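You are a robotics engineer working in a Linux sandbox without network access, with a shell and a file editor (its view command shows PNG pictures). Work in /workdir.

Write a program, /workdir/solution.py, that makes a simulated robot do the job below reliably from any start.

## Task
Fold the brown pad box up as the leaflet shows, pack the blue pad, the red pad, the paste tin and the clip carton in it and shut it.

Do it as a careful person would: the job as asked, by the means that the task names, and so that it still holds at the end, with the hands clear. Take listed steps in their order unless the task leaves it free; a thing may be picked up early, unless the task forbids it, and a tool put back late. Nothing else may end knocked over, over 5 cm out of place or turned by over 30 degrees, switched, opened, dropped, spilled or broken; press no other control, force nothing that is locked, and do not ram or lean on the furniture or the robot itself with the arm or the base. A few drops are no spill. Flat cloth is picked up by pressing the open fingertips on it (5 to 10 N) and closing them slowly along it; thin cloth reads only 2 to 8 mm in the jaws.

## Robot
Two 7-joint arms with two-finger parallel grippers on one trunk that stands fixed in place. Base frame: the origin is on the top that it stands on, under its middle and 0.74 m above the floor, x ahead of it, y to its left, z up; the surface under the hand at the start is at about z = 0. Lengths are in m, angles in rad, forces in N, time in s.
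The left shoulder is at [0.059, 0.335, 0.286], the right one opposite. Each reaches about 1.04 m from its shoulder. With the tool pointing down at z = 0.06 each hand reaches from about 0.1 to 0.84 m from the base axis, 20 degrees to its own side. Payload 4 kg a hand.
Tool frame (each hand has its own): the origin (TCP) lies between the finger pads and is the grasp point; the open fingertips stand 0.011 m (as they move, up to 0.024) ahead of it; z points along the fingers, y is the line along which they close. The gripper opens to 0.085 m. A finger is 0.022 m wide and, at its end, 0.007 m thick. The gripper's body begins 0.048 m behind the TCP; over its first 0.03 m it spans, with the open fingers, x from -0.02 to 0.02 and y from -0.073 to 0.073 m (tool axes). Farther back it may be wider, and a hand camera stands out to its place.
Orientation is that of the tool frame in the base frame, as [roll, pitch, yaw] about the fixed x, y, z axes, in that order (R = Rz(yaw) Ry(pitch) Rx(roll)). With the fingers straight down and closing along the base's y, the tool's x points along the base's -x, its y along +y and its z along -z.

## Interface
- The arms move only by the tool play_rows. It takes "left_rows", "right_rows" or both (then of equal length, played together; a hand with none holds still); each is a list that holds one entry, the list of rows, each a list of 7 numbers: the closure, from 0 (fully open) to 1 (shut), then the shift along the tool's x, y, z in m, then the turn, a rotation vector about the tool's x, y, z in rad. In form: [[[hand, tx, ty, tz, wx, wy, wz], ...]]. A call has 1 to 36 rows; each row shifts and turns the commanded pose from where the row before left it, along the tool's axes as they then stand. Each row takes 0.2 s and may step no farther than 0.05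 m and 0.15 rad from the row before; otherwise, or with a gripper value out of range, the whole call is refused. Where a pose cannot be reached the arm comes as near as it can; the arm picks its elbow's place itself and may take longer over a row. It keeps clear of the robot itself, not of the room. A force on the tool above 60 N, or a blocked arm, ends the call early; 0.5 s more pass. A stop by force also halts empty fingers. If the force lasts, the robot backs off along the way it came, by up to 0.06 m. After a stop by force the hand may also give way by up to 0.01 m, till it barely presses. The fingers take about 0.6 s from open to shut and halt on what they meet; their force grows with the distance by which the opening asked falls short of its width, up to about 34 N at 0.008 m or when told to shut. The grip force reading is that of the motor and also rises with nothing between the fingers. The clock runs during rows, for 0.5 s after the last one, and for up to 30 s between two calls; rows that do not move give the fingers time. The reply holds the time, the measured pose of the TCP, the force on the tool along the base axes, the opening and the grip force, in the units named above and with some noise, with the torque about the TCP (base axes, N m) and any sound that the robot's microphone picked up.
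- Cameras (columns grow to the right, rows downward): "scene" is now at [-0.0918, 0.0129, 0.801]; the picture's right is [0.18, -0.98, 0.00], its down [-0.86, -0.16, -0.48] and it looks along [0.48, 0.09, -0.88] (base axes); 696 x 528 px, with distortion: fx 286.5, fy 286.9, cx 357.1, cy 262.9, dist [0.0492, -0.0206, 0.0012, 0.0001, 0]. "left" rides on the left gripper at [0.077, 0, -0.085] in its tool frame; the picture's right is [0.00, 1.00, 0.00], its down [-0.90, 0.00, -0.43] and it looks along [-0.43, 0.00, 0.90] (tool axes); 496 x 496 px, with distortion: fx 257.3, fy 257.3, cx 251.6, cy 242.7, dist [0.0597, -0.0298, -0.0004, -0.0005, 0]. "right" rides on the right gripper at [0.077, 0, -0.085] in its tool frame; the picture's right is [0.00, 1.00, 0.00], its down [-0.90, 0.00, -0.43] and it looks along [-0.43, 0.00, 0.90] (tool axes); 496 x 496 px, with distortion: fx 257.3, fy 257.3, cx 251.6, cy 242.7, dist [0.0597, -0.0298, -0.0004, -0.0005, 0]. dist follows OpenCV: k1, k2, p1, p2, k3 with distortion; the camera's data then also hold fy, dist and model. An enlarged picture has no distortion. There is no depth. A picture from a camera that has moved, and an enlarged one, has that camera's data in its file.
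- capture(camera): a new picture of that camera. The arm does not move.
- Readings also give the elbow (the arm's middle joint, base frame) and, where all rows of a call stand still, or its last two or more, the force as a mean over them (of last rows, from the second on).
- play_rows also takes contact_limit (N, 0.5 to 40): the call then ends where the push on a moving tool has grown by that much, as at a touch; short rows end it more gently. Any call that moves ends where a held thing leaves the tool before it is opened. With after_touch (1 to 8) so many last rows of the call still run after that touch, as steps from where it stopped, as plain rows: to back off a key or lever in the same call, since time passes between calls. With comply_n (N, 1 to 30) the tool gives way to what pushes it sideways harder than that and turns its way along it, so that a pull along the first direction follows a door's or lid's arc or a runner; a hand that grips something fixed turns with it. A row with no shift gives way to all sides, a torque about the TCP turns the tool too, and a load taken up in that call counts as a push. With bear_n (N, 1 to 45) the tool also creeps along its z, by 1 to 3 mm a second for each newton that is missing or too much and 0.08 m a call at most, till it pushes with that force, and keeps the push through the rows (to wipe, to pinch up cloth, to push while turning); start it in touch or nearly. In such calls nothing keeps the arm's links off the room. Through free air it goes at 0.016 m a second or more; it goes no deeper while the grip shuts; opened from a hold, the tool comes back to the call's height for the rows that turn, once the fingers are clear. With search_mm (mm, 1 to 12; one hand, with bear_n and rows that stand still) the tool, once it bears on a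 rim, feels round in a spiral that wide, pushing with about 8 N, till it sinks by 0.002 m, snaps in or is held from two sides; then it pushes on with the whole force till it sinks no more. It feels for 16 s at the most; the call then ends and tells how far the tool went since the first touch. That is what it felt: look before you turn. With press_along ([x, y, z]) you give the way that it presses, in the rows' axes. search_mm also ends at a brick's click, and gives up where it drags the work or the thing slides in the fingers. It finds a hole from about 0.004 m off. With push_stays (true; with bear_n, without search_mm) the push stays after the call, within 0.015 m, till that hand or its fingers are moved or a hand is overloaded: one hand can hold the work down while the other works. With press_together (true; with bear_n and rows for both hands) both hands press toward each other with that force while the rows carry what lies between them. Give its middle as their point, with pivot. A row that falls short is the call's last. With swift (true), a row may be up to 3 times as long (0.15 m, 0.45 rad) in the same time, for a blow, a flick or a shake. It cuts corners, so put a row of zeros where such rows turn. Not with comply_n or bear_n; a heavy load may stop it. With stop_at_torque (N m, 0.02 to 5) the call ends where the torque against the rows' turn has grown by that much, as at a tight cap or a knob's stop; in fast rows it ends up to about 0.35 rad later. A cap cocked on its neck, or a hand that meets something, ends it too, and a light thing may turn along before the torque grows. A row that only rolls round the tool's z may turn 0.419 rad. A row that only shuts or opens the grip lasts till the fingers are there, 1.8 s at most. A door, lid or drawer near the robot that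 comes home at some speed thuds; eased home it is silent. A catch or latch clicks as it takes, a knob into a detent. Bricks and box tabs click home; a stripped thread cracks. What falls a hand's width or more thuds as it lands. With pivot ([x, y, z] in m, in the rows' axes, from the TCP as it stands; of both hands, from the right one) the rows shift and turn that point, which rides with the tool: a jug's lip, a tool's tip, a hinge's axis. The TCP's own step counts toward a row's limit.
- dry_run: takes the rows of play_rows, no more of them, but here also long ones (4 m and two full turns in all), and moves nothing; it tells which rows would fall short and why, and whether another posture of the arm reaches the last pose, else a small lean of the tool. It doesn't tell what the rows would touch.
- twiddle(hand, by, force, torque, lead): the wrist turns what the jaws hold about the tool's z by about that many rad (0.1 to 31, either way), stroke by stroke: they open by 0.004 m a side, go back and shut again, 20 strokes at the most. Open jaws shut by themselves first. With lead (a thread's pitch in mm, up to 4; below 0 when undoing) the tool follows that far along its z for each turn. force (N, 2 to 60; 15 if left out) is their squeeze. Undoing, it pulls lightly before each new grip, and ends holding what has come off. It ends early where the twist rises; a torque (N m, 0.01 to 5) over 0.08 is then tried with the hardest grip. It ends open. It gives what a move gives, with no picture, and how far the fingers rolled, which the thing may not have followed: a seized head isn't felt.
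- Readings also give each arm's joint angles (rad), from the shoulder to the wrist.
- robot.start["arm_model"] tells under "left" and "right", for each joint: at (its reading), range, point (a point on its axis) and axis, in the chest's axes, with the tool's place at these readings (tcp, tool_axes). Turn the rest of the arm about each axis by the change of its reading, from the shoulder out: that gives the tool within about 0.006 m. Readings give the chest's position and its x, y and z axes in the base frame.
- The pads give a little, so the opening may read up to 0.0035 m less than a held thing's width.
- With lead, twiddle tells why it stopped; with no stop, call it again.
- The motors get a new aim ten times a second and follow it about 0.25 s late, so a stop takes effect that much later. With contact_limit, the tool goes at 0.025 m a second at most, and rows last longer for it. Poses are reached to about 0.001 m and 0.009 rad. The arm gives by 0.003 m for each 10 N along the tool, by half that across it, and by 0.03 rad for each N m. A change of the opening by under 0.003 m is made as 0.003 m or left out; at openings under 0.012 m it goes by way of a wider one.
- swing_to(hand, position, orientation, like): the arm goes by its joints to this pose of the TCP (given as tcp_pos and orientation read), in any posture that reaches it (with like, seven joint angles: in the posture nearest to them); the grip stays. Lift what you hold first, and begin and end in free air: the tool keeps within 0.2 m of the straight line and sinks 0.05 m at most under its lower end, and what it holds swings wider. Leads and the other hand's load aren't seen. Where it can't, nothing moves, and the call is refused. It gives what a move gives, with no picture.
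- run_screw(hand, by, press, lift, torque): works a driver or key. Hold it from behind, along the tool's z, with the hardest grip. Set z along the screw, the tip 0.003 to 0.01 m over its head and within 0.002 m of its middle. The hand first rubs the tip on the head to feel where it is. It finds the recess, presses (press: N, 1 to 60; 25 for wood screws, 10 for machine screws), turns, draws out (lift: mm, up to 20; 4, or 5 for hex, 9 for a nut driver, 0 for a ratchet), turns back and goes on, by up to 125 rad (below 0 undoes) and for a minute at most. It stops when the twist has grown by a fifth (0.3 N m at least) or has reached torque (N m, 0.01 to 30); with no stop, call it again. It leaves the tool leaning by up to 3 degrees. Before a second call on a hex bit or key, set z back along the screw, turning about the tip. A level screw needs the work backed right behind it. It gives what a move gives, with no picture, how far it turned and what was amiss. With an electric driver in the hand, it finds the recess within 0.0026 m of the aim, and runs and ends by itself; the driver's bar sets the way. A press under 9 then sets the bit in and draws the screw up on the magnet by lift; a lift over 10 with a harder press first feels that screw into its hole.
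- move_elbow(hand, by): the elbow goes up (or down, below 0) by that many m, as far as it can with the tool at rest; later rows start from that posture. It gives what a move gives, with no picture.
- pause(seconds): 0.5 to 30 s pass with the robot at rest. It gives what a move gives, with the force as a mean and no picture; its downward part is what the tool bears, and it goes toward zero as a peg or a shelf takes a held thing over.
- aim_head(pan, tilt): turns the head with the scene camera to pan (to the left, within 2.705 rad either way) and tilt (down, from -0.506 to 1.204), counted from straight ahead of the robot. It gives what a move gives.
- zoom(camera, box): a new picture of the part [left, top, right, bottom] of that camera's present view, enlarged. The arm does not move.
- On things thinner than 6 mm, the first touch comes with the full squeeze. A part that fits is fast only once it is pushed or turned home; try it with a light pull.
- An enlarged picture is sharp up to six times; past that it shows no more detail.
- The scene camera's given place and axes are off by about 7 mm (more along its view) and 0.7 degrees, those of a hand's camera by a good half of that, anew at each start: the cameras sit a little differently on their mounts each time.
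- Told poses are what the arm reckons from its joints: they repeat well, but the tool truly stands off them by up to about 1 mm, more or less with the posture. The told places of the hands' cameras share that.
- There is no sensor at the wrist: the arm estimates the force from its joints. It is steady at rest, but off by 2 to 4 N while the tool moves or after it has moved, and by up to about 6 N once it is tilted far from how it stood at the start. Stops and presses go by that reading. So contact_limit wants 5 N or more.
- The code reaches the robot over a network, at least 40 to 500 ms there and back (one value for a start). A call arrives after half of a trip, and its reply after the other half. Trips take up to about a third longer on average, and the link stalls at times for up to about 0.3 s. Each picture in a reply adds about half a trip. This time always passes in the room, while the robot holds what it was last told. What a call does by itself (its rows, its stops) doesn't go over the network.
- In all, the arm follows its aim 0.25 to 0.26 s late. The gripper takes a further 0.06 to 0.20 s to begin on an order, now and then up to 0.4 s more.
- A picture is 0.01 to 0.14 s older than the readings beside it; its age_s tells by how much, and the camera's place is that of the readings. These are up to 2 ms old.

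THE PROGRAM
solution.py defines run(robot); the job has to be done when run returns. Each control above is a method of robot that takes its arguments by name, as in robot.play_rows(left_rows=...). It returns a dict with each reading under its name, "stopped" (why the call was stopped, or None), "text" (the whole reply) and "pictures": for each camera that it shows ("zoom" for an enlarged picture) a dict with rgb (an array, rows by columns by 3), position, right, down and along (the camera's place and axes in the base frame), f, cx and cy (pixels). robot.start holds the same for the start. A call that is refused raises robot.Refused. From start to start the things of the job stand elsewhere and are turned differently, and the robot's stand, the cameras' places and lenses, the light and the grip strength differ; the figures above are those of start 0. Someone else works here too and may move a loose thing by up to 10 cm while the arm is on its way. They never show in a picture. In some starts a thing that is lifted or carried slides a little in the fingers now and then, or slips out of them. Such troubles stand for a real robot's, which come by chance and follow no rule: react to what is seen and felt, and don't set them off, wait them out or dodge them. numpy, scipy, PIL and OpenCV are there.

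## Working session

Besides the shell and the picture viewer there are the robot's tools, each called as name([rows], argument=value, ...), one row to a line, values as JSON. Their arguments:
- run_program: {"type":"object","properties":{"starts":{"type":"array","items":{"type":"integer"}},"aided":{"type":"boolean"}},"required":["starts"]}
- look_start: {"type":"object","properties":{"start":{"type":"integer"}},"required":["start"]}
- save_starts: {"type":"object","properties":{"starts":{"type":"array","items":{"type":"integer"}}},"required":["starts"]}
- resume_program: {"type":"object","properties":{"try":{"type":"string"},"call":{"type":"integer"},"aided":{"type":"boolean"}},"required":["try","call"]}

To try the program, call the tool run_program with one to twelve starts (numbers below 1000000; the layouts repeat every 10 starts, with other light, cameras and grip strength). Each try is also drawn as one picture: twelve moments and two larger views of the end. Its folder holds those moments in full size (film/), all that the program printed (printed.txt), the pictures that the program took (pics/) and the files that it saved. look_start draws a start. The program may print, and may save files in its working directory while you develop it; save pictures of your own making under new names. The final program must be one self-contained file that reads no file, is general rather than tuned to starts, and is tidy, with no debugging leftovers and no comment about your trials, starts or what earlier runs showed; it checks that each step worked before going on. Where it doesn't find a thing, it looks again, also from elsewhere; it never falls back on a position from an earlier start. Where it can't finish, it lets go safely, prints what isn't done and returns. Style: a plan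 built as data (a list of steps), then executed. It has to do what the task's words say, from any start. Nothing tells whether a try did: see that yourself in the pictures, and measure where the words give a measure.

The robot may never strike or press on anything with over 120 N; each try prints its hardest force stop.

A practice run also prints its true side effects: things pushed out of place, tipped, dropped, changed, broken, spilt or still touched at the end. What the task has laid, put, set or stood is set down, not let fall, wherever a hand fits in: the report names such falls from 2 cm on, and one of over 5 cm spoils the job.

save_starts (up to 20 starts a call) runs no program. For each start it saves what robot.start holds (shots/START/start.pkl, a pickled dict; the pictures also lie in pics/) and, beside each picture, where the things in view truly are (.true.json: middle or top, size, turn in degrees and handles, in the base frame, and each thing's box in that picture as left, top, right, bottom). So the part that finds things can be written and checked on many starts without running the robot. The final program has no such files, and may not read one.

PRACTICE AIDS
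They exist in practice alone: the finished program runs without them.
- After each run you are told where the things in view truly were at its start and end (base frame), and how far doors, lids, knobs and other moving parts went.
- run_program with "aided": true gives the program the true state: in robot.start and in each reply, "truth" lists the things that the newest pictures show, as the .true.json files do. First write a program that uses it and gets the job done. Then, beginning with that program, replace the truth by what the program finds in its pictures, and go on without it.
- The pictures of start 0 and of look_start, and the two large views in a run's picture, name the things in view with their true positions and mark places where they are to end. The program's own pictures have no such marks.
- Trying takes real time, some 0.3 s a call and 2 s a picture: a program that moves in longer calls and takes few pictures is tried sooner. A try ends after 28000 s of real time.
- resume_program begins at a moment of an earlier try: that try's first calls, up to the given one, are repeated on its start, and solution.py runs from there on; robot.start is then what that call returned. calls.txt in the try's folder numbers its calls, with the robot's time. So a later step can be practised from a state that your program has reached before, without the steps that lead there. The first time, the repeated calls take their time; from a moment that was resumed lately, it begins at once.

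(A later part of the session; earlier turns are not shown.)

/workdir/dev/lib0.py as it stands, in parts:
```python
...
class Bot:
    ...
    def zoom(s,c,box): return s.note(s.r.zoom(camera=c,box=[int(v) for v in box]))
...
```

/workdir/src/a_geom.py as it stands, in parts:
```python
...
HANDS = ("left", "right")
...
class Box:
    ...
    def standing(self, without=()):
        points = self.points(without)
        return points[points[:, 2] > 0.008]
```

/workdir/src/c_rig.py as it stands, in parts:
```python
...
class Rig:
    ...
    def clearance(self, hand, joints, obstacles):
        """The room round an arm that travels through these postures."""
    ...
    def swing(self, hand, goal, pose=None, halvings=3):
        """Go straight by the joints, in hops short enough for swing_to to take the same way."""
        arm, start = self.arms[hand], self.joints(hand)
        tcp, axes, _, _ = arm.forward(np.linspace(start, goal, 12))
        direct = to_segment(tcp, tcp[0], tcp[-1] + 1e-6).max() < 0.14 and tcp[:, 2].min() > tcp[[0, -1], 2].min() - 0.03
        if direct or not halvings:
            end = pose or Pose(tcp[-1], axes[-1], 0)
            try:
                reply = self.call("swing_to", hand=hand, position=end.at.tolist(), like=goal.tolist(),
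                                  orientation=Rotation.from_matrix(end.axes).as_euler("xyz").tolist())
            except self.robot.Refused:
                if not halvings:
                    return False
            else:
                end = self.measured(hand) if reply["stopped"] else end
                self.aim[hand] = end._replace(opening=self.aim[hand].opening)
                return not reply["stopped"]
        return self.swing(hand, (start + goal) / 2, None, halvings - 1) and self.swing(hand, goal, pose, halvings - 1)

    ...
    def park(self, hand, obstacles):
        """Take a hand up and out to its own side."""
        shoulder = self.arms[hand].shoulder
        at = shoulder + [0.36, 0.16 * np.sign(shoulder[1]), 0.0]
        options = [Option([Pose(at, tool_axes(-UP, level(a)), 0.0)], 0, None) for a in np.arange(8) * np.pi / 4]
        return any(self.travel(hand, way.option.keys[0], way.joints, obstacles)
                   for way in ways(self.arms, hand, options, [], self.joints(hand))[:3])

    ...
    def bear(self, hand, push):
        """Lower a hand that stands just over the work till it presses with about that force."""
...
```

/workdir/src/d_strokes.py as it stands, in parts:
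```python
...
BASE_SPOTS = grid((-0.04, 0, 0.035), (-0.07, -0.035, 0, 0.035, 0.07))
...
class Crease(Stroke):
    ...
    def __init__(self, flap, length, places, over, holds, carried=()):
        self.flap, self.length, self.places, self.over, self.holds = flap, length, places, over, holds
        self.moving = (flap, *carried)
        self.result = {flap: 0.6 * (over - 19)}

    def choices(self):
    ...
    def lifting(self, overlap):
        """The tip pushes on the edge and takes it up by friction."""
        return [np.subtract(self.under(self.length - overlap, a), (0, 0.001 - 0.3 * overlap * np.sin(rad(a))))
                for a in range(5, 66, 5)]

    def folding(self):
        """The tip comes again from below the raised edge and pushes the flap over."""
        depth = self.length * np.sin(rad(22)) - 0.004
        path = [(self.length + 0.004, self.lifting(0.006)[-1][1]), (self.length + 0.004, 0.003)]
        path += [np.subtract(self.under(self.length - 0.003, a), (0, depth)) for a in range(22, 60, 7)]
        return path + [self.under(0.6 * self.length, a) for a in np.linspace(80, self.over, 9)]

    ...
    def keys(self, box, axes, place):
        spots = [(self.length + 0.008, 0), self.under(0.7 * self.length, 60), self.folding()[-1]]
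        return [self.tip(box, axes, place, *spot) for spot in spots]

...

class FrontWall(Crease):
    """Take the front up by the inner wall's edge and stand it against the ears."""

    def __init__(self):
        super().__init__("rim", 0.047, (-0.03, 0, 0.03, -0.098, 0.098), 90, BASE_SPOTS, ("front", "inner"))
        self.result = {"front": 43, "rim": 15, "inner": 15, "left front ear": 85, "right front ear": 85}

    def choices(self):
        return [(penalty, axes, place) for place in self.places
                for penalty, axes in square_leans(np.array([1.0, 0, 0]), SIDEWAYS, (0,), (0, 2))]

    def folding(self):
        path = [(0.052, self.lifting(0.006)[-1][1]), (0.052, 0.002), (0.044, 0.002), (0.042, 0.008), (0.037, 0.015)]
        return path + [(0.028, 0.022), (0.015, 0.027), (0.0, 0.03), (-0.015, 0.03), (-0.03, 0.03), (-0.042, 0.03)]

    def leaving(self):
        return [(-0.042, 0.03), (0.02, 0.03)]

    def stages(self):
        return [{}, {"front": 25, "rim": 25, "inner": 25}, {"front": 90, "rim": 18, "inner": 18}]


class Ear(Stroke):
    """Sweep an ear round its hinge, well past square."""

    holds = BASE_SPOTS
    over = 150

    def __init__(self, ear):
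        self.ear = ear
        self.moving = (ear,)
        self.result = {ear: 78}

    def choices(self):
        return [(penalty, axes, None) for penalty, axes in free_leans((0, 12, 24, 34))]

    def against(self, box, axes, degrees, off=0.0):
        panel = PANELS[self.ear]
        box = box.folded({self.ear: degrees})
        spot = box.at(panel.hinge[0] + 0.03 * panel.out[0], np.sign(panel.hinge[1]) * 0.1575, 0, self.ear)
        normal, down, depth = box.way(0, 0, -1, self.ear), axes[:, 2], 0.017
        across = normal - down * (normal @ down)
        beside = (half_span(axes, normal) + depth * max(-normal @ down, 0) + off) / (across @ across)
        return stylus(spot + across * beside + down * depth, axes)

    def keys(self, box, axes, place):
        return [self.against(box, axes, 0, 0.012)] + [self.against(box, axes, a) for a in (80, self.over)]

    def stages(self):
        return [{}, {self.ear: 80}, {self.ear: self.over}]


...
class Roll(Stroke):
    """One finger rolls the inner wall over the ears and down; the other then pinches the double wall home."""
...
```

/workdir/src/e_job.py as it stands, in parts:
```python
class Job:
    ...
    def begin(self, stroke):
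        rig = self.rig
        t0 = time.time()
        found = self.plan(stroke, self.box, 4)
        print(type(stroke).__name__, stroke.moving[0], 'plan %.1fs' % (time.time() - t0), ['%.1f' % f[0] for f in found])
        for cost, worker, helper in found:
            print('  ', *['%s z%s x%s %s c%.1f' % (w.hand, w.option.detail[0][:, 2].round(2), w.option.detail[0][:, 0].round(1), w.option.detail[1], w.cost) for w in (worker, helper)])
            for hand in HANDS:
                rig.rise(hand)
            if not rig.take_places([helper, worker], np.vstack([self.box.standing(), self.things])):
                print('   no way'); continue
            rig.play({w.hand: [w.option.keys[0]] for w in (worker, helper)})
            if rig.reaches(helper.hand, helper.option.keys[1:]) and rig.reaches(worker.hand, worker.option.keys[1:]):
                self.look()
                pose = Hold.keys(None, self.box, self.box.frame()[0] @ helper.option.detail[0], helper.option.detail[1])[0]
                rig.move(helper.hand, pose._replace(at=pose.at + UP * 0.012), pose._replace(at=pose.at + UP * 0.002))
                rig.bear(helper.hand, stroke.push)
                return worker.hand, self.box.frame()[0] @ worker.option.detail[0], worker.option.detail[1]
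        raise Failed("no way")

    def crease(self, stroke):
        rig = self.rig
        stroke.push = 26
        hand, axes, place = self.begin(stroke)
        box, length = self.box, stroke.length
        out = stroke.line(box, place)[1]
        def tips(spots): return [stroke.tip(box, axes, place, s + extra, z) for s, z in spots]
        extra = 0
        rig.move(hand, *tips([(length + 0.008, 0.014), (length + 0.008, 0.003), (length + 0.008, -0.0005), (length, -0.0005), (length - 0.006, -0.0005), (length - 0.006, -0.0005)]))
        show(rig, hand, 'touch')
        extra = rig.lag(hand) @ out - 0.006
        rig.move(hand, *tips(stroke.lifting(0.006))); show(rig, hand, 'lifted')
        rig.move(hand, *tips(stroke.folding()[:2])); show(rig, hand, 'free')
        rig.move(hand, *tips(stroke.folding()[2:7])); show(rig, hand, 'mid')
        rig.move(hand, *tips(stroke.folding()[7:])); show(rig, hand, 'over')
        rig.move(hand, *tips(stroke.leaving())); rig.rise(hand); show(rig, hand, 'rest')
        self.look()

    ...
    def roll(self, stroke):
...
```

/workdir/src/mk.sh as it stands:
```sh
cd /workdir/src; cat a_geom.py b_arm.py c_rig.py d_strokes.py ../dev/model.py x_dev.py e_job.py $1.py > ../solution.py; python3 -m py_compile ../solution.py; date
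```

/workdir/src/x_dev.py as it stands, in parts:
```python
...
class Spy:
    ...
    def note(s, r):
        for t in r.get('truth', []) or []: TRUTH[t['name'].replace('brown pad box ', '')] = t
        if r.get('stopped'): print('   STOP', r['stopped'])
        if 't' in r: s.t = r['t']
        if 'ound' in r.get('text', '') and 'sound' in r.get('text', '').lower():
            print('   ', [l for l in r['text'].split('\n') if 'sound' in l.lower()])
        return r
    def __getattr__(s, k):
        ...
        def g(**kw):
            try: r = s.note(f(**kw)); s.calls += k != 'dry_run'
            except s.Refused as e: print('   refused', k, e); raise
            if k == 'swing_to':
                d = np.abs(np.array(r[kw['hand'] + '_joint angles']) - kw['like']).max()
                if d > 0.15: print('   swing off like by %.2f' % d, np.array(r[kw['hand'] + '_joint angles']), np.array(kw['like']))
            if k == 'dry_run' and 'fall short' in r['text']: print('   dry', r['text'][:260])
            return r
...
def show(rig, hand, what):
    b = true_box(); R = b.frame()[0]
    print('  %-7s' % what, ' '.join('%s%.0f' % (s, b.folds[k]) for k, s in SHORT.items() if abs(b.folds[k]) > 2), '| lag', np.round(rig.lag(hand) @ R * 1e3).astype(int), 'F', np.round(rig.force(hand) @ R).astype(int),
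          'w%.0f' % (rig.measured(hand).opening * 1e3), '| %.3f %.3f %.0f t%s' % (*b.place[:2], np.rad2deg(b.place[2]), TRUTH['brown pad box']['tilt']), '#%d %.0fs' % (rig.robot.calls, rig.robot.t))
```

run_program(starts=[0,6], aided=true)

```text
start 0: the program crashed; ended at 208 s after 140 calls; force stops 0; side effects: pad box is still touched; picture: runs/022_start0/film.png
truly, at the start (base frame, m): brown pad box middle [0.308, -0.007, 0.002], turned 77.0 degrees; blue pad middle [0.428, 0.268, 0.021], turned 95.0 degrees; brown pad box inside top [0.307, -0.006, 0.003], turned 77.0 degrees; red pad middle [0.351, 0.264, 0.021], turned 90.0 degrees; paste tin middle [0.272, 0.261, 0.023], turned 101.0 degrees; clip carton middle [0.197, 0.257, 0.023], turned 97.0 degrees; brown pad box front wall middle [0.392, -0.026, 0.002], turned to -0.0 degrees (shut 90.0, open 0.0); brown pad box wall top middle [0.416, -0.032, 0.002], turned to -0.0 degrees (shut 90.0, open 0.0); brown pad box inner wall middle [0.44, -0.038, 0.002], turned to -0.0 degrees (shut 90.0, open 0.0); brown pad box right front ear middle [0.426, 0.11, 0.002], turned to -0.0 degrees (shut 90.0, open 0.0); brown pad box left front ear middle [0.362, -0.164, 0.002], turned to -0.0 degrees (shut 90.0, open 0.0); brown pad box right side middle [0.341, 0.13, 0.002], turned to 0.0 degrees (shut 90.0, open 0.0); brown pad box back wall middle [0.225, 0.013, 0.002], turned to -0.0 degrees (shut 90.0, open 0.0); brown pad box left side middle [0.276, -0.143, 0.002], turned to 0.0 degrees (shut 90.0, open 0.0); brown pad box right back ear middle [0.258, 0.15, 0.002], turned to 0.0 degrees (shut 90.0, open 0.0); brown pad box left back ear middle [0.193, -0.124, 0.002], turned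 to 0.0 degrees (shut 90.0, open 0.0)
truly, at the end (base frame, m): brown pad box middle [0.309, -0.004, 0.002], turned 80.0 degrees; blue pad middle [0.428, 0.268, 0.021], turned 94.0 degrees; brown pad box inside top [0.308, -0.004, 0.003], turned 80.0 degrees; red pad middle [0.351, 0.264, 0.021], turned 89.0 degrees; paste tin middle [0.272, 0.261, 0.023], turned 100.0 degrees; clip carton middle [0.197, 0.258, 0.023], turned 96.0 degrees; brown pad box right back ear middle [0.259, 0.119, 0.032], turned to 67.4 degrees (shut 90.0, open 0.0); brown pad box right side middle [0.331, 0.125, 0.019], turned to 55.7 degrees (shut 90.0, open 0.0); brown pad box back wall middle [0.225, 0.01, 0.002], turned to 0.2 degrees (shut 90.0, open 0.0); brown pad box left front ear middle [0.359, -0.124, 0.034], turned to 72.6 degrees (shut 90.0, open 0.0); brown pad box inner wall middle [0.425, -0.024, 0.028], turned to 2.8 degrees (shut 90.0, open 0.0); brown pad box right lid wing middle [0.165, 0.153, 0.002], turned to 0.0 degrees (shut 90.0, open 0.0); brown pad box left side middle [0.288, -0.133, 0.02], turned to 55.9 degrees (shut 90.0, open 0.0); brown pad box front wall middle [0.394, -0.018, 0.002], turned to -0.0 degrees (shut 90.0, open 0.0); brown pad box wall top middle [0.416, -0.022, 0.005], turned to 66.3 degrees (shut 90.0, open 0.0); brown pad box lid middle [0.146, 0.024, 0.002], turned to -0.1 degrees (shut 90.0, open 0.0)
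truly, parts that move: brown pad box front wall turns from 90 (shut) to 0 (open) degrees: -0 at the start, -0.1 to 6.4 on the way, -0 at the end; brown pad box wall top turns from 90 (shut) to 0 (open) degrees: -0 at the start, -0 to 130.2 on the way, 66.3 at the end; brown pad box inner wall turns from 90 (shut) to 0 (open) degrees: -0 at the start, -1.5 to 15.5 on the way, 2.8 at the end; brown pad box right front ear turns from 90 (shut) to 0 (open) degrees: -0 at the start, -0 to 133.8 on the way, 67.3 at the end; brown pad box left front ear turns from 90 (shut) to 0 (open) degrees: -0 at the start, -0 to 143.3 on the way, 72.6 at the end; brown pad box right side turns from 90 (shut) to 0 (open) degrees: 0 at the start, 0 to 122.2 on the way, 55.7 at the end; brown pad box back wall turns from 90 (shut) to 0 (open) degrees: -0 at the start, -0 to 0.2 on the way, 0.2 at the end; brown pad box left side turns from 90 (shut) to 0 (open) degrees: 0 at the start, 0 to 121.6 on the way, 55.9 at the end
g [0 0 0] F [ 0  0 -1] w70 | 0.309 -0.004 -10 t0 #103 194s
  (0.044, 0.056) R66 I3 lS56 rS56 lfe67 rfe73 lbe67 rbe67 | lag [0 0 1] F [ 0 -1 -1] w70 | 0.309 -0.004 -10 t0 #104 195s
  (0.037, 0.05) R66 I3 lS56 rS56 lfe67 rfe73 lbe67 rbe67 | lag [0 0 0] F [ 0 -1  0] w70 | 0.309 -0.004 -10 t0 #105 196s
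  (0.035, 0.04) R66 I3 lS56 rS56 lfe67 rfe73 lbe67 rbe67 | lag [0 0 1] F [ 0 -1  0] w70 | 0.309 -0.004 -10 t0 #106 196s
  (0.035, 0.03) R66 I3 lS56 rS56 lfe67 rfe73 lbe67 rbe67 | lag [0 0 0] F [ 0 -1 -2] w70 | 0.309 -0.004 -10 t0 #107 197s
  w0.050  R66 I3 lS56 rS56 lfe67 rfe73 lbe67 rbe67 | lag [0 0 0] F [ 0 -1  0] w50 | 0.309 -0.004 -10 t0 #108 199s
  w0.031  R66 I3 lS56 rS56 lfe67 rfe86 lbe67 rbe67 | lag [0 0 0] F [ 1 -1 -1] w32 | 0.309 -0.004 -9 t0 #109 200s
  w0.025  R66 I3 lS56 rS56 lfe67 rfe87 lbe67 rbe67 | lag [0 0 0] F [ 0 -1  0] w25 | 0.309 -0.004 -9 t0 #110 201s
  w0.019  R66 I3 lS56 rS56 lfe67 rfe87 lbe67 rbe67 | lag [0 0 0] F [0 0 0] w19 | 0.309 -0.004 -9 t0 #111 202s
  w0.013  R66 I3 lS56 rS56 lfe67 rfe87 lbe67 rbe67 | lag [-1  0  0] F [0 0 1] w13 | 0.309 -0.004 -9 t0 #112 203s
  shut    R66 I3 lS56 rS56 lfe67 rfe90 lbe67 rbe67 | lag [0 0 0] F [-1  1  0] w3 | 0.309 -0.004 -9 t0 #114 206s
  open    R66 I3 lS56 rS56 lfe67 rfe73 lbe67 rbe67 | lag [0 0 0] F [-1  1  0] w36 | 0.309 -0.004 -9 t0 #115 207s
  rest    R66 I3 lS56 rS56 lfe67 rfe73 lbe67 rbe67 | lag [0 0 1] F [0 0 0] w36 | 0.309 -0.004 -9 t0 #116 208s
Traceback (most recent call last):
  File "solution.py", line 923, in run
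    for h in HANDS: job.rig.park(h, job.box.standing())
                    ~~~~~~~~~~~~^^^^^^^^^^^^^^^^^^^^^^^
  File "solution.py", line 529, in park
    for way in ways(self.arms, hand, options, [], self.joints(hand))[:3])
               ~~~~^^^^^^^^^^^^^^^^^^^^^^^^^^^^^^^^^^^^^^^^^^^^^^^^^
  File "solution.py", line 335, in ways
    + np.maximum(np.abs(np.diff(joints, axis=-2)).max((-1, -2)) - 0.8, 0))
                 ~~~~~~~~~~~~~~~~~~~~~~~~~~~~~~~~~~~~^^^^^^^^^^
ValueError: zero-size array to reduction operation maximum which has no identity

start 6: the program crashed; ended at 164 s after 105 calls; force stops 0; side effects: none; picture: runs/022_start6/film.png
truly, at the start (base frame, m): brown pad box middle [0.272, -0.043, 0.002], turned 106.0 degrees; blue pad middle [0.43, 0.229, 0.021], turned 88.0 degrees; brown pad box inside top [0.271, -0.043, 0.003], turned 106.0 degrees; red pad middle [0.353, 0.234, 0.021], turned 83.0 degrees; paste tin middle [0.274, 0.239, 0.023], turned 94.0 degrees; clip carton middle [0.199, 0.243, 0.023], turned 90.0 degrees; brown pad box wall top middle [0.379, -0.012, 0.002], turned to -0.0 degrees (shut 90.0, open 0.0); brown pad box front wall middle [0.355, -0.019, 0.002], turned to -0.0 degrees (shut 90.0, open 0.0); brown pad box inner wall middle [0.402, -0.005, 0.002], turned to -0.0 degrees (shut 90.0, open 0.0); brown pad box right front ear middle [0.317, 0.117, 0.002], turned to -0.0 degrees (shut 90.0, open 0.0); brown pad box left front ear middle [0.396, -0.153, 0.002], turned to -0.0 degrees (shut 90.0, open 0.0); brown pad box right side middle [0.233, 0.092, 0.002], turned to 0.0 degrees (shut 90.0, open 0.0); brown pad box left side middle [0.311, -0.178, 0.002], turned to 0.0 degrees (shut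 90.0, open 0.0); brown pad box back wall middle [0.19, -0.067, 0.002], turned to -0.0 degrees (shut 90.0, open 0.0); brown pad box right back ear middle [0.151, 0.068, 0.002], turned to 0.0 degrees (shut 90.0, open 0.0); brown pad box left back ear middle [0.23, -0.201, 0.002], turned to 0.0 degrees (shut 90.0, open 0.0)
truly, at the end (base frame, m): brown pad box middle [0.274, -0.039, 0.002], turned 109.0 degrees; blue pad middle [0.43, 0.229, 0.021], turned 88.0 degrees; brown pad box inside top [0.273, -0.039, 0.003], turned 109.0 degrees; red pad middle [0.353, 0.234, 0.021], turned 83.0 degrees; paste tin middle [0.274, 0.239, 0.023], turned 94.0 degrees; clip carton middle [0.199, 0.243, 0.023], turned 90.0 degrees; brown pad box inner wall middle [0.386, -0.001, 0.028], turned to 1.4 degrees (shut 90.0, open 0.0); brown pad box right back ear middle [0.17, 0.045, 0.031], turned to 62.2 degrees (shut 90.0, open 0.0); brown pad box wall top middle [0.377, -0.004, 0.005], turned to 67.8 degrees (shut 90.0, open 0.0); brown pad box right side middle [0.233, 0.086, 0.02], turned to 56.3 degrees (shut 90.0, open 0.0); brown pad box front wall middle [0.356, -0.011, 0.002], turned to -0.0 degrees (shut 90.0, open 0.0); brown pad box left front ear middle [0.374, -0.118, 0.033], turned to 71.3 degrees (shut 90.0, open 0.0); brown pad box back wall middle [0.193, -0.066, 0.002], turned to 0.1 degrees (shut 90.0, open 0.0); brown pad box right front ear middle [0.308, 0.089, 0.033], turned to 64.4 degrees (shut 90.0, open 0.0); brown pad box right lid wing middle [0.073, 0.031, 0.002], turned to 0.0 degrees (shut 90.0, open 0.0); brown pad box lid middle [0.117, -0.092, 0.002], turned to -0.1 degrees (shut 90.0, open 0.0)
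truly, parts that move: brown pad box wall top turns from 90 (shut) to 0 (open) degrees: -0 at the start, -0 to 133.4 on the way, 67.8 at the end; brown pad box front wall turns from 90 (shut) to 0 (open) degrees: -0 at the start, -0.1 to 6.6 on the way, -0 at the end; brown pad box inner wall turns from 90 (shut) to 0 (open) degrees: -0 at the start, -0 to 14.5 on the way, 1.4 at the end; brown pad box right front ear turns from 90 (shut) to 0 (open) degrees: -0 at the start, -0 to 128.3 on the way, 64.4 at the end; brown pad box left front ear turns from 90 (shut) to 0 (open) degrees: -0 at the start, -0 to 141.6 on the way, 71.3 at the end; brown pad box right side turns from 90 (shut) to 0 (open) degrees: 0 at the start, 0 to 120.9 on the way, 56.3 at the end; brown pad box left side turns from 90 (shut) to 0 (open) degrees: 0 at the start, 0 to 122.3 on the way, 60.5 at the end; brown pad box back wall turns from 90 (shut) to 0 (open) degrees: -0 at the start, -0 to 0.2 on the way, 0.1 at the end
rbe59 | lag [0 0 0] F [ 0 -2 -1] w0 | 0.278 -0.037 20 t0 #72 136s
FrontWall rim plan 0.7s ['0.2', '0.2', '0.2', '0.3']
   left z[ 0.  0. -1.] x[1. 0. 0.] -0.03 c0.2 right z[ 0.  0. -1.] x[0. 1. 0.] (-0.04, 0.07) c0.1
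  touch   lS56 rS62 lfe64 rfe71 lbe62 rbe59 | lag [ 7 -1  1] F [ 9 -3 -1] w0 | 0.277 -0.038 20 t0 #80 152s
  lifted  F5 R36 I14 lS56 rS62 lfe64 rfe71 lbe62 rbe59 | lag [ 7 -2  4] F [ 9 -2  5] w0 | 0.275 -0.038 20 t0 #81 155s
  free    R13 lS56 rS62 lfe64 rfe71 lbe62 rbe59 | lag [ 1 -1  0] F [ 0 -2  0] w0 | 0.275 -0.038 20 t0 #82 156s
  mid     F3 R49 I12 lS56 rS62 lfe64 rfe71 lbe62 rbe59 | lag [5 0 2] F [ 7 -2  5] w0 | 0.274 -0.038 20 t0 #83 158s
  over    F7 R133 I8 lS56 rS60 lfe88 rfe88 lbe62 rbe59 | lag [3 0 2] F [ 4 -2  2] w0 | 0.274 -0.038 19 t0 #84 159s
  rest    R68 lS56 rS60 lfe64 rfe71 lbe62 rbe59 | lag [0 0 0] F [ 0 -2 -1] w0 | 0.274 -0.038 19 t0 #86 162s
Roll front plan 1.2s ['0.2', '0.3', '0.3', '0.3']
   right z[ 0.  0. -1.] x[0. 1. 0.] -0.07 c0.1 left z[ 0.  0. -1.] x[1. 0. 0.] (-0.045, 0.085) c0.1
Traceback (most recent call last):
  File "solution.py", line 922, in run
    job.roll(Roll())
    ~~~~~~~~^^^^^^^^
  File "solution.py", line 901, in roll
    hand, axes, place = self.begin(stroke)
                        ~~~~~~~~~~^^^^^^^^
  File "solution.py", line 860, in begin
    if not rig.take_places([helper, worker], np.vstack([self.box.standing(), self.things])):
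           ~~~~~~~~~~~~~~~^^^^^^^^^^^^^^^^^^^^^^^^^^^^^^^^^^^^^^^^^^^^^^^^^^^^^^^^^^^^^^^^^
  File "solution.py", line 541, in take_places
    self.park(blocker, obstacles)
    ~~~~~~~~~^^^^^^^^^^^^^^^^^^^^
  File "solution.py", line 529, in park
    for way in ways(self.arms, hand, options, [], self.joints(hand))[:3])
               ~~~~^^^^^^^^^^^^^^^^^^^^^^^^^^^^^^^^^^^^^^^^^^^^^^^^^
  File "solution.py", line 335, in ways
    + np.maximum(np.abs(np.diff(joints, axis=-2)).max((-1, -2)) - 0.8, 0))
                 ~~~~~~~~~~~~~~~~~~~~~~~~~~~~~~~~~~~~^^^^^^^^^^
ValueError: zero-size array to reduction operation maximum which has no identity
```

```bash
cd /workdir; ls -la --time-style=full-iso runs/022* runs/023* | head -30
```

```text
runs/022_start0:
total 1436
drwxr-xr-x  4 agent agent    4096 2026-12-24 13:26:23.135346472 +0000 .
drwxr-xr-x 24 agent agent    4096 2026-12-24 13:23:34.327354053 +0000 ..
-rw-r--r--  1 agent agent    2670 1970-01-01 00:00:00.000000000 +0000 calls.txt
drwxr-xr-x  2 agent agent    4096 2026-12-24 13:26:23.123346472 +0000 film
-rw-r--r--  1 agent agent 1392630 1970-01-01 00:00:00.000000000 +0000 film.png
drwxr-xr-x  2 agent agent    4096 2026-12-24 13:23:36.187353969 +0000 pics
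-rw-r--r--  1 agent agent    7117 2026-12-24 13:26:09.347347091 +0000 printed.txt
-rw-r--r--  1 agent agent   45598 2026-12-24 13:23:34.227865709 +0000 solution.py

runs/022_start6:
total 1368
drwxr-xr-x  4 agent agent    4096 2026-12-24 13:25:52.863347831 +0000 .
drwxr-xr-x 24 agent agent    4096 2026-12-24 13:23:34.327354053 +0000 ..
-rw-r--r--  1 agent agent    1996 1970-01-01 00:00:00.000000000 +0000 calls.txt
drwxr-xr-x  2 agent agent    4096 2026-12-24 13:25:52.847347832 +0000 film
-rw-r--r--  1 agent agent 1322524 1970-01-01 00:00:00.000000000 +0000 film.png
drwxr-xr-x  2 agent agent    4096 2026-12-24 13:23:36.143353971 +0000 pics
-rw-r--r--  1 agent agent    5308 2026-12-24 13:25:45.519348161 +0000 printed.txt
-rw-r--r--  1 agent agent   45598 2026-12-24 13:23:34.334491789 +0000 solution.pyls: cannot access 'runs/023*': No such file or directory
```

```bash
cd /workdir; head -62 runs/022_start0/printed.txt | cut -c1-150
```

```text
Crease left side plan 1.0s ['0.2', '0.2', '0.3', '0.3']
   left z[ 0.  0. -1.] x[0. 1. 0.] -0.04 c0.1 right z[ 0.  0. -1.] x[-1.  0.  0.] (0, 0) c0.1
  touch    | lag [0 7 0] F [ 1 14  1] w0 | 0.308 -0.007 -13 t0 #8 15s
  lifted  lS61 | lag [0 5 3] F [-1 12 10] w0 | 0.308 -0.007 -13 t0 #9 18s
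  free    lS27 | lag [0 0 0] F [2 0 1] w0 | 0.308 -0.007 -13 t0 #10 20s
  mid     lS52 | lag [0 1 0] F [ 0  2 -1] w0 | 0.308 -0.007 -13 t0 #11 21s
  over    lS122 | lag [0 1 2] F [2 4 2] w0 | 0.308 -0.007 -13 t0 #12 24s
  rest    lS62 | lag [0 0 0] F [ 1 -1  0] w0 | 0.308 -0.007 -13 t0 #14 27s
Crease right side plan 1.2s ['0.3', '0.3', '0.4', '0.4']
   right z[-0.26  0.   -0.97] x[ 0.  1. -0.] 0.04 c0.2 left z[ 0.  0. -1.] x[0. 1. 0.] (0.035, 0.07) c0.0
  touch   lS62 | lag [ 0 -6  0] F [  2 -14   4] w0 | 0.309 -0.006 -13 t0 #22 42s
  lifted  lS62 rS60 | lag [-1 -4  2] F [  0 -10   8] w0 | 0.309 -0.006 -13 t0 #23 46s
  free    lS62 rS27 | lag [ 0 -1 -1] F [0 0 1] w0 | 0.309 -0.006 -14 t0 #24 47s
  mid     lS62 rS52 | lag [ 0 -1  0] F [-1 -2 -1] w0 | 0.309 -0.006 -14 t0 #25 48s
  over    lS62 rS122 | lag [ 0 -1  1] F [-2 -4  3] w0 | 0.309 -0.006 -14 t0 #26 51s
  rest    lS62 rS62 | lag [0 0 1] F [-1  0  0] w0 | 0.309 -0.006 -14 t0 #28 54s
Ear left front ear plan 1.0s ['0.1', '0.2', '0.2', '0.2']
   left z[ 0.  0. -1.] x[0. 1. 0.] None c0.0 right z[ 0.  0. -1.] x[0. 1. 0.] (0.035, -0.07) c0.1
   refused swing_to it found no way there; nothing moved
   refused swing_to it found no way there; nothing moved
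   refused swing_to it found no way there; nothing moved
   refused swing_to it found no way there; nothing moved
  over    lS60 rS62 lfe134 | lag [0 0 0] F [3 0 0] w0 | 0.306 -0.007 -12 t0 #38 72s
  rest    lS54 rS62 lfe67 | lag [0 0 0] F [ 0 -1  1] w0 | 0.306 -0.006 -12 t0 #40 75s
Ear left back ear plan 1.1s ['0.3', '0.3', '0.4', '0.4']
   left z[-0.15  0.15 -0.98] x[0.7 0.7 0. ] None c0.2 right z[ 0.  0. -1.] x[0. 1. 0.] (0.035, -0.07) c0.0
  over    lS61 rS62 lfe67 lbe132 | lag [0 0 1] F [ 0 -2  1] w0 | 0.310 -0.006 -14 t0 #48 90s
  rest    lS56 rS62 lfe67 lbe68 | lag [0 0 1] F [-1 -1 -2] w0 | 0.310 -0.006 -14 t0 #50 93s
Ear right front ear plan 1.2s ['0.1', '0.2', '0.2', '0.2']
   right z[ 0.  0. -1.] x[0. 1. 0.] None c0.0 left z[ 0.  0. -1.] x[0. 1. 0.] (0.035, 0.07) c0.1
   refused swing_to it found no way there; nothing moved
   refused swing_to it found no way there; nothing moved
   refused swing_to it found no way there; nothing moved
   refused swing_to it found no way there; nothing moved
  over    lS56 rS59 lfe67 rfe143 lbe68 | lag [0 0 0] F [ 2 -1 -1] w0 | 0.309 -0.006 -14 t0 #60 112s
  rest    lS56 rS53 lfe67 rfe73 lbe68 | lag [0 0 0] F [-1 -1 -2] w0 | 0.309 -0.006 -14 t0 #62 114s
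Ear right back ear plan 0.9s ['0.3', '0.3', '0.3', '0.4']
   left z[ 0.15 -0.15 -0.98] x[ 0.7 -0.7  0.2] None c0.3 right z[ 0.  0. -1.] x[0. 1. 0.] (0.035, 0) c0.0
  over    lS56 rS62 lfe67 rfe72 lbe68 rbe134 | lag [0 0 1] F [-1 -1  1] w0 | 0.313 -0.006 -11 t0 #71 134s
  rest    lS56 rS56 lfe67 rfe72 lbe68 rbe68 | lag [0 1 0] F [ 0 -1 -1] w0 | 0.313 -0.006 -11 t0 #73 137s
FrontWall rim plan 1.1s ['0.1', '0.2', '0.2', '0.2']
   left z[ 0.  0. -1.] x[1. 0. 0.] 0.03 c0.1 right z[ 0.  0. -1.] x[0. 1. 0.] (-0.04, -0.07) c0.0
  touch   lS56 rS56 lfe67 rfe72 lbe67 rbe67 | lag [5 2 1] F [10  2  0] w0 | 0.312 -0.006 -11 t0 #84 164s
  lifted  R7 lS56 rS56 lfe67 rfe72 lbe67 rbe67 | lag [-1  0 -2] F [-2 -1 -1] w0 | 0.311 -0.005 -11 t0 #85 167s
  free    R7 lS56 rS56 lfe67 rfe72 lbe67 rbe67 | lag [0 1 0] F [0 1 1] w0 | 0.311 -0.005 -11 t0 #86 169s
  mid     R38 I16 lS56 rS56 lfe67 rfe72 lbe67 rbe67 | lag [11  3  8] F [14  4 10] w0 | 0.309 -0.004 -11 t0 #87 170s
  over    F6 R130 I10 lS56 rS56 lfe88 rfe88 lbe67 rbe67 | lag [2 0 2] F [3 0 3] w0 | 0.309 -0.004 -10 t0 #88 172s
  rest    R66 I3 lS56 rS56 lfe67 rfe73 lbe67 rbe67 | lag [-1  0  0] F [ 0  0 -1] w0 | 0.309 -0.004 -10 t0 #90 174s
Roll front plan 1.2s ['0.2', '0.3', '0.3', '0.3']
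   right z[ 0.  0. -1.] x[0. 1. 0.] -0.07 c0.1 left z[ 0.  0. -1.] x[1. 0. 0.] (-0.045, 0.085) c0.1
  (0.132, 0.06) R66 I3 lS56 rS56 lfe67 rfe73 lbe67 rbe67 | lag [0 0 0] F [ 0 -1  1] w70 | 0.309 -0.004 -10 t0 #99 190s
  (0.11, 0.06) R66 I3 lS56 rS56 lfe67 rfe73 lbe67 rbe67 | lag [0 0 0] F [ 0 -1  0] w70 | 0.309 -0.004 -10 t0 #100 191s
  (0.09, 0.061) R66 I3 lS56 rS56 lfe67 rfe73 lbe67 rbe67 | lag [ 0 -1  0] F [ 0 -1 -1] w70 | 0.309 -0.004 -10 t0 #101 192s
  (0.07, 0.062) R66 I3 lS56 rS56 lfe67 rfe73 lbe67 rbe67 | lag [0 0 0] F [ 0 -2 -1] w70 | 0.309 -0.004 -10 t0 #102 193s
  (0.055, 0.061) R66 I3 lS56 rS56 lfe67 rfe73 lbe67 rbe67 | lag [0 0 0] F [ 0  0 -1] w70 | 0.309 -0.004 -10 t0 #103 194s
  (0.044, 0.056) R66 I3 lS56 rS56 lfe67 rfe73 lbe67 rbe67 | lag [0 0 1] F [ 0 -1 -1] w70 | 0.309 -0.004 -10 t0 #104 195s
  (0.037, 0.05) R66 I3 lS56 rS56 lfe67 rfe73 lbe67 rbe67 | lag [0 0 0] F [ 0 -1  0] w70 | 0.309 -0.004 -10 t0 #105 196s
  (0.035, 0.04) R66 I3 lS56 rS56 lfe67 rfe73 lbe67 rbe67 | lag [0 0 1] F [ 0 -1  0] w70 | 0.309 -0.004 -10 t0 #106 196s
  (0.035, 0.03) R66 I3 lS56 rS56 lfe67 rfe73 lbe67 rbe67 | lag [0 0 0] F [ 0 -1 -2] w70 | 0.309 -0.004 -10 t0 #107 197s
  w0.050  R66 I3 lS56 rS56 lfe67 rfe73 lbe67 rbe67 | lag [0 0 0] F [ 0 -1  0] w50 | 0.309 -0.004 -10 t0 #108 199s
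  w0.031  R66 I3 lS56 rS56 lfe67 rfe86 lbe67 rbe67 | lag [0 0 0] F [ 1 -1 -1] w32 | 0.309 -0.004 -9 t0 #109 200s
  w0.025  R66 I3 lS56 rS56 lfe67 rfe87 lbe67 rbe67 | lag [0 0 0] F [ 0 -1  0] w25 | 0.309 -0.004 -9 t0 #110 201s
```

View /workdir/runs/022_start0/film.png

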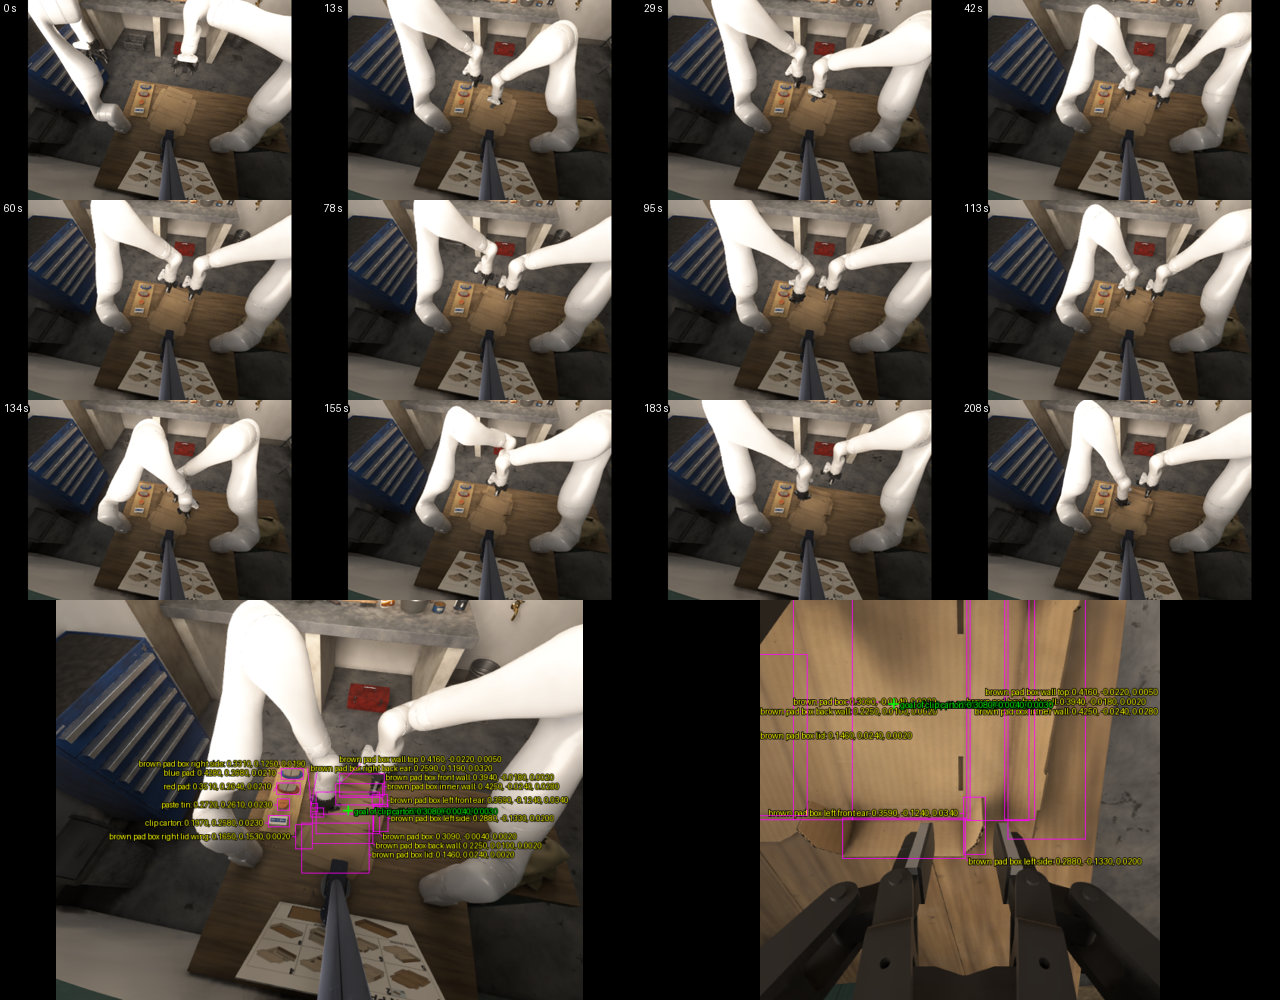

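```bash
cd /workdir; awk '$2>=160 && $2<=178' runs/022_start0/calls.txt | tr '\n' ';'; cd src; python3 - <<'EOF'
import re
s=open('b_arm.py').read()
s=s.replace("np.maximum(np.abs(np.diff(joints, axis=-2)).max((-1, -2)) - 0.8, 0))","np.abs(np.diff(joints, axis=-2)).max((-1, -2), initial=0.8) - 0.8)")
open('b_arm.py','w').write(s)
s=open('x_dev.py').read()
s=s.replace("try: r = s.note(f(**kw)); s.calls += k != 'dry_run'","s.calls += 1\n            try: r = s.note(f(**kw))")
open('x_dev.py','w').write(s)
s=open('d_strokes.py').read()
a=s.index('class FrontWall'); b=s.index('class Ear')
s=s[:a]+'''class FrontWall(Crease):
    """Take the front wall up by its rim and stand it against the ears."""

    def __init__(self):
        super().__init__("front", 0.045, (-0.06, -0.03, 0, 0.03, 0.06), 95, BASE_SPOTS, ("rim", "inner"))
        self.outside = 0.032


'''+s[b:]
s=s.replace('''        self.moving = (flap, *carried)
''','''        self.moving = (flap, *carried)
        self.outside = 0.008
''').replace("spots = [(self.length + 0.008, 0), self.under","spots = [(self.length + self.outside, 0), self.under")
s=s.replace("path = [(self.length + 0.004, self.lifting(0.006)[-1][1]), (self.length + 0.004, 0.003)]","path = [(self.length + self.outside - 0.004, z) for z in (self.lifting(0.006)[-1][1], 0.003)]")
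open('d_strokes.py','w').write(s)
s=open('e_job.py').read()
s=s.replace("[(length + 0.008, 0.014), (length + 0.008, 0.003), (length + 0.008, -0.0005), (length,","[(length + stroke.outside, 0.014), (length + stroke.outside, 0.003), (length + 0.008, 0.002), (length + 0.006, -0.0005), (length,")
s=s.replace("                rig.bear(helper.hand, stroke.push)\n","                show(rig, helper.hand, 'near'); rig.bear(helper.hand, stroke.push); show(rig, helper.hand, 'held')\n")
open('e_job.py','w').write(s)
s=open('c_rig.py').read()
s=s.replace("            except self.robot.Refused:\n","            except self.robot.Refused:\n                print('    room', self.clearance(hand, np.array([start, goal]), np.zeros((0, 3))), start, goal)  #D\n")
open('c_rig.py','w').write(s)
EOF
cat > m2.py <<'EOF'
def run(robot):
    robot = Spy(robot); robot.capture(camera='scene')
    job = Job(robot)
    job.crease(FrontWall())
    job.roll(Roll())
    for h in HANDS: job.rig.park(h, job.box.standing())
    robot.zoom(camera='scene', box=[310,200,460,340])
EOF
sh mk.sh m2
```

```text
96 160.7 s play_rows;97 161.6 s play_rows;98 164.0 s play_rows;99 167.3 s play_rows;100 168.6 s play_rows;101 170.3 s play_rows;102 171.8 s play_rows;103 173.2 s play_rows;104 174.3 s play_rows;105 176.7 s play_rows;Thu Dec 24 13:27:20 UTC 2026
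```

resume_program(try="022_start0", call=104, aided=true)

```text
start 0: the program ran to its end; ended at 243 s after 50 calls; force stops 0; side effects: none; picture: runs/023_start0/film.png
truly, at the start (base frame, m): brown pad box middle [0.308, -0.007, 0.002], turned 77.0 degrees; blue pad middle [0.428, 0.268, 0.021], turned 95.0 degrees; brown pad box inside top [0.307, -0.006, 0.003], turned 77.0 degrees; red pad middle [0.351, 0.264, 0.021], turned 90.0 degrees; paste tin middle [0.272, 0.261, 0.023], turned 101.0 degrees; clip carton middle [0.197, 0.257, 0.023], turned 97.0 degrees; brown pad box front wall middle [0.392, -0.026, 0.002], turned to -0.0 degrees (shut 90.0, open 0.0); brown pad box wall top middle [0.416, -0.032, 0.002], turned to -0.0 degrees (shut 90.0, open 0.0); brown pad box inner wall middle [0.44, -0.038, 0.002], turned to -0.0 degrees (shut 90.0, open 0.0); brown pad box right front ear middle [0.426, 0.11, 0.002], turned to -0.0 degrees (shut 90.0, open 0.0); brown pad box left front ear middle [0.362, -0.164, 0.002], turned to -0.0 degrees (shut 90.0, open 0.0); brown pad box right side middle [0.341, 0.13, 0.002], turned to 0.0 degrees (shut 90.0, open 0.0); brown pad box back wall middle [0.225, 0.013, 0.002], turned to -0.0 degrees (shut 90.0, open 0.0); brown pad box left side middle [0.276, -0.143, 0.002], turned to 0.0 degrees (shut 90.0, open 0.0); brown pad box right back ear middle [0.258, 0.15, 0.002], turned to 0.0 degrees (shut 90.0, open 0.0); brown pad box left back ear middle [0.193, -0.124, 0.002], turned to 0.0 degrees (shut 90.0, open 0.0)
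truly, at the end (base frame, m): brown pad box middle [0.281, 0.005, 0.002], turned 76.0 degrees; blue pad middle [0.429, 0.269, 0.021], turned 93.0 degrees; brown pad box inside top [0.28, 0.006, 0.003], turned 76.0 degrees; red pad middle [0.352, 0.267, 0.021], turned 88.0 degrees; paste tin middle [0.273, 0.265, 0.023], turned 99.0 degrees; clip carton middle [0.198, 0.263, 0.023], turned 95.0 degrees; beige shorts middle [0.222, -0.629, 0.036], its own corners (two of the hem, then the upper outer ends) [[0.272, -0.641, 0.001], [0.266, -0.524, 0.001], [0.156, -0.511, 0.004], [0.134, -0.66, 0.002]], the middle of its top edge [0.202, -0.553, 0.001], 17% lying open; pad kit board middle [0.313, 0.266, 0.006], turned 91.0 degrees
truly, parts that move: brown pad box front wall turns from 90 (shut) to 0 (open) degrees: -0 at the start, -0.1 to 52.9 on the way, 18.5 at the end; brown pad box wall top turns from 90 (shut) to 0 (open) degrees: -0 at the start, -0 to 133.3 on the way, 68.2 at the end; brown pad box inner wall turns from 90 (shut) to 0 (open) degrees: -0 at the start, -6.8 to 14.5 on the way, 1.4 at the end; brown pad box right front ear turns from 90 (shut) to 0 (open) degrees: -0 at the start, -0 to 131.1 on the way, 66.6 at the end; brown pad box left front ear turns from 90 (shut) to 0 (open) degrees: -0 at the start, -0 to 141.4 on the way, 59.5 at the end; brown pad box right side turns from 90 (shut) to 0 (open) degrees: 0 at the start, 0 to 122.2 on the way, 62.1 at the end; brown pad box back wall turns from 90 (shut) to 0 (open) degrees: -0 at the start, -0 to 0.4 on the way, 0.2 at the end; brown pad box left side turns from 90 (shut) to 0 (open) degrees: 0 at the start, 0 to 121.6 on the way, 61.8 at the end
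.001 -7 t0 #15 195s
  rest    F24 R68 rS56 lfe67 rfe72 rbe69 | lag [-1  0  0] F [-1 -1  0] w0 | 0.302 0.001 -7 t0 #17 198s
Roll front plan 1.6s ['0.2', '0.3', '0.3', '0.3']
   right z[ 0.  0. -1.] x[0. 1. 0.] -0.07 c0.1 left z[ 0.  0. -1.] x[1. 0. 0.] (-0.045, 0.085) c0.1
  near    F24 R68 lS57 rS56 lfe67 rfe72 lbe66 rbe69 | lag [0 0 0] F [ 1 -2  2] w0 | 0.302 0.000 -6 t0 #26 212s
  held    F24 R68 lS57 rS56 lfe67 rfe72 lbe66 rbe69 | lag [0 0 6] F [-2  1 16] w0 | 0.302 0.000 -6 t0 #28 214s
  (0.132, 0.06) F24 R68 lS57 rS56 lfe67 rfe72 lbe66 rbe69 | lag [ 0 -1  0] F [0 0 1] w70 | 0.302 0.000 -6 t0 #29 215s
  (0.11, 0.06) F25 R73 lS57 rS56 lfe67 rfe72 lbe66 rbe69 | lag [0 0 1] F [ 1  0 -2] w70 | 0.302 0.000 -6 t0 #30 216s
  (0.09, 0.061) F33 R84 lS57 rS56 lfe69 rfe72 lbe66 rbe69 | lag [1 0 1] F [ 2 -1  1] w70 | 0.302 0.000 -6 t0 #31 217s
  (0.07, 0.062) F42 R89 I3 lS57 rS56 lfe84 rfe85 lbe66 rbe69 | lag [1 0 1] F [3 0 0] w70 | 0.302 0.000 -6 t0 #32 218s
  (0.055, 0.061) F47 R91 I3 lS58 rS57 lfe91 rfe92 lbe66 rbe69 | lag [1 0 0] F [ 3 -1 -1] w70 | 0.302 0.000 -7 t0 #33 219s
  (0.044, 0.056) F23 R70 lS61 rS59 lfe68 rfe73 lbe66 rbe69 | lag [0 0 0] F [-1 -1  0] w70 | 0.302 0.000 -7 t0 #34 220s
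  (0.037, 0.05) F23 R68 lS61 rS59 lfe67 rfe72 lbe66 rbe69 | lag [0 0 0] F [ 1 -1 -1] w70 | 0.302 0.000 -7 t0 #35 221s
  (0.035, 0.04) F23 R68 lS61 rS59 lfe67 rfe72 lbe66 rbe69 | lag [0 0 0] F [-1 -1  0] w70 | 0.302 0.000 -7 t0 #36 222s
  (0.035, 0.03) F23 R68 lS61 rS59 lfe67 rfe72 lbe66 rbe69 | lag [0 0 0] F [ 0 -1  0] w70 | 0.302 0.000 -7 t0 #37 223s
  w0.050  F33 R98 lS62 rS59 lfe82 rfe84 lbe66 rbe69 | lag [5 0 4] F [ 7 -3  4] w51 | 0.302 0.000 -7 t0 #38 224s
  w0.031  F42 R105 lS63 rS61 lfe98 rfe99 lbe66 rbe69 | lag [10 -1  7] F [14 -6 11] w34 | 0.298 0.001 -8 t0 #39 225s
  w0.025  F37 R107 I-3 lS63 rS62 lfe89 rfe90 lbe66 rbe69 | lag [12 -1 10] F [15 -7 17] w28 | 0.298 0.001 -8 t0 #40 226s
  w0.019  F26 R107 I-4 lS63 rS65 lfe78 rfe77 lbe66 rbe69 | lag [14 -1 11] F [18 -9 18] w24 | 0.295 0.002 -9 t0 #41 227s
  w0.013  F15 R105 I-5 lS62 rS71 lfe67 rfe63 lbe66 rbe69 | lag [13 -3  7] F [19 -9 13] w18 | 0.291 0.003 -11 t0 #42 228s
  shut    F6 R93 I-7 lS62 rS62 lfe67 rfe55 lbe66 rbe69 | lag [11 -6  3] F [ 17 -12   4] w5 | 0.280 0.007 -14 t0 #44 231s
  open    F16 R70 lS62 rS62 lfe67 rfe60 lbe66 rbe69 | lag [1 0 0] F [ 1 -1  0] w36 | 0.281 0.006 -14 t0 #45 232s
  rest    F18 R68 lS62 rS62 lfe67 rfe60 lbe66 rbe69 | lag [ 0 -1  1] F [ 1 -1 -1] w36 | 0.281 0.005 -15 t0 #46 234s
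```

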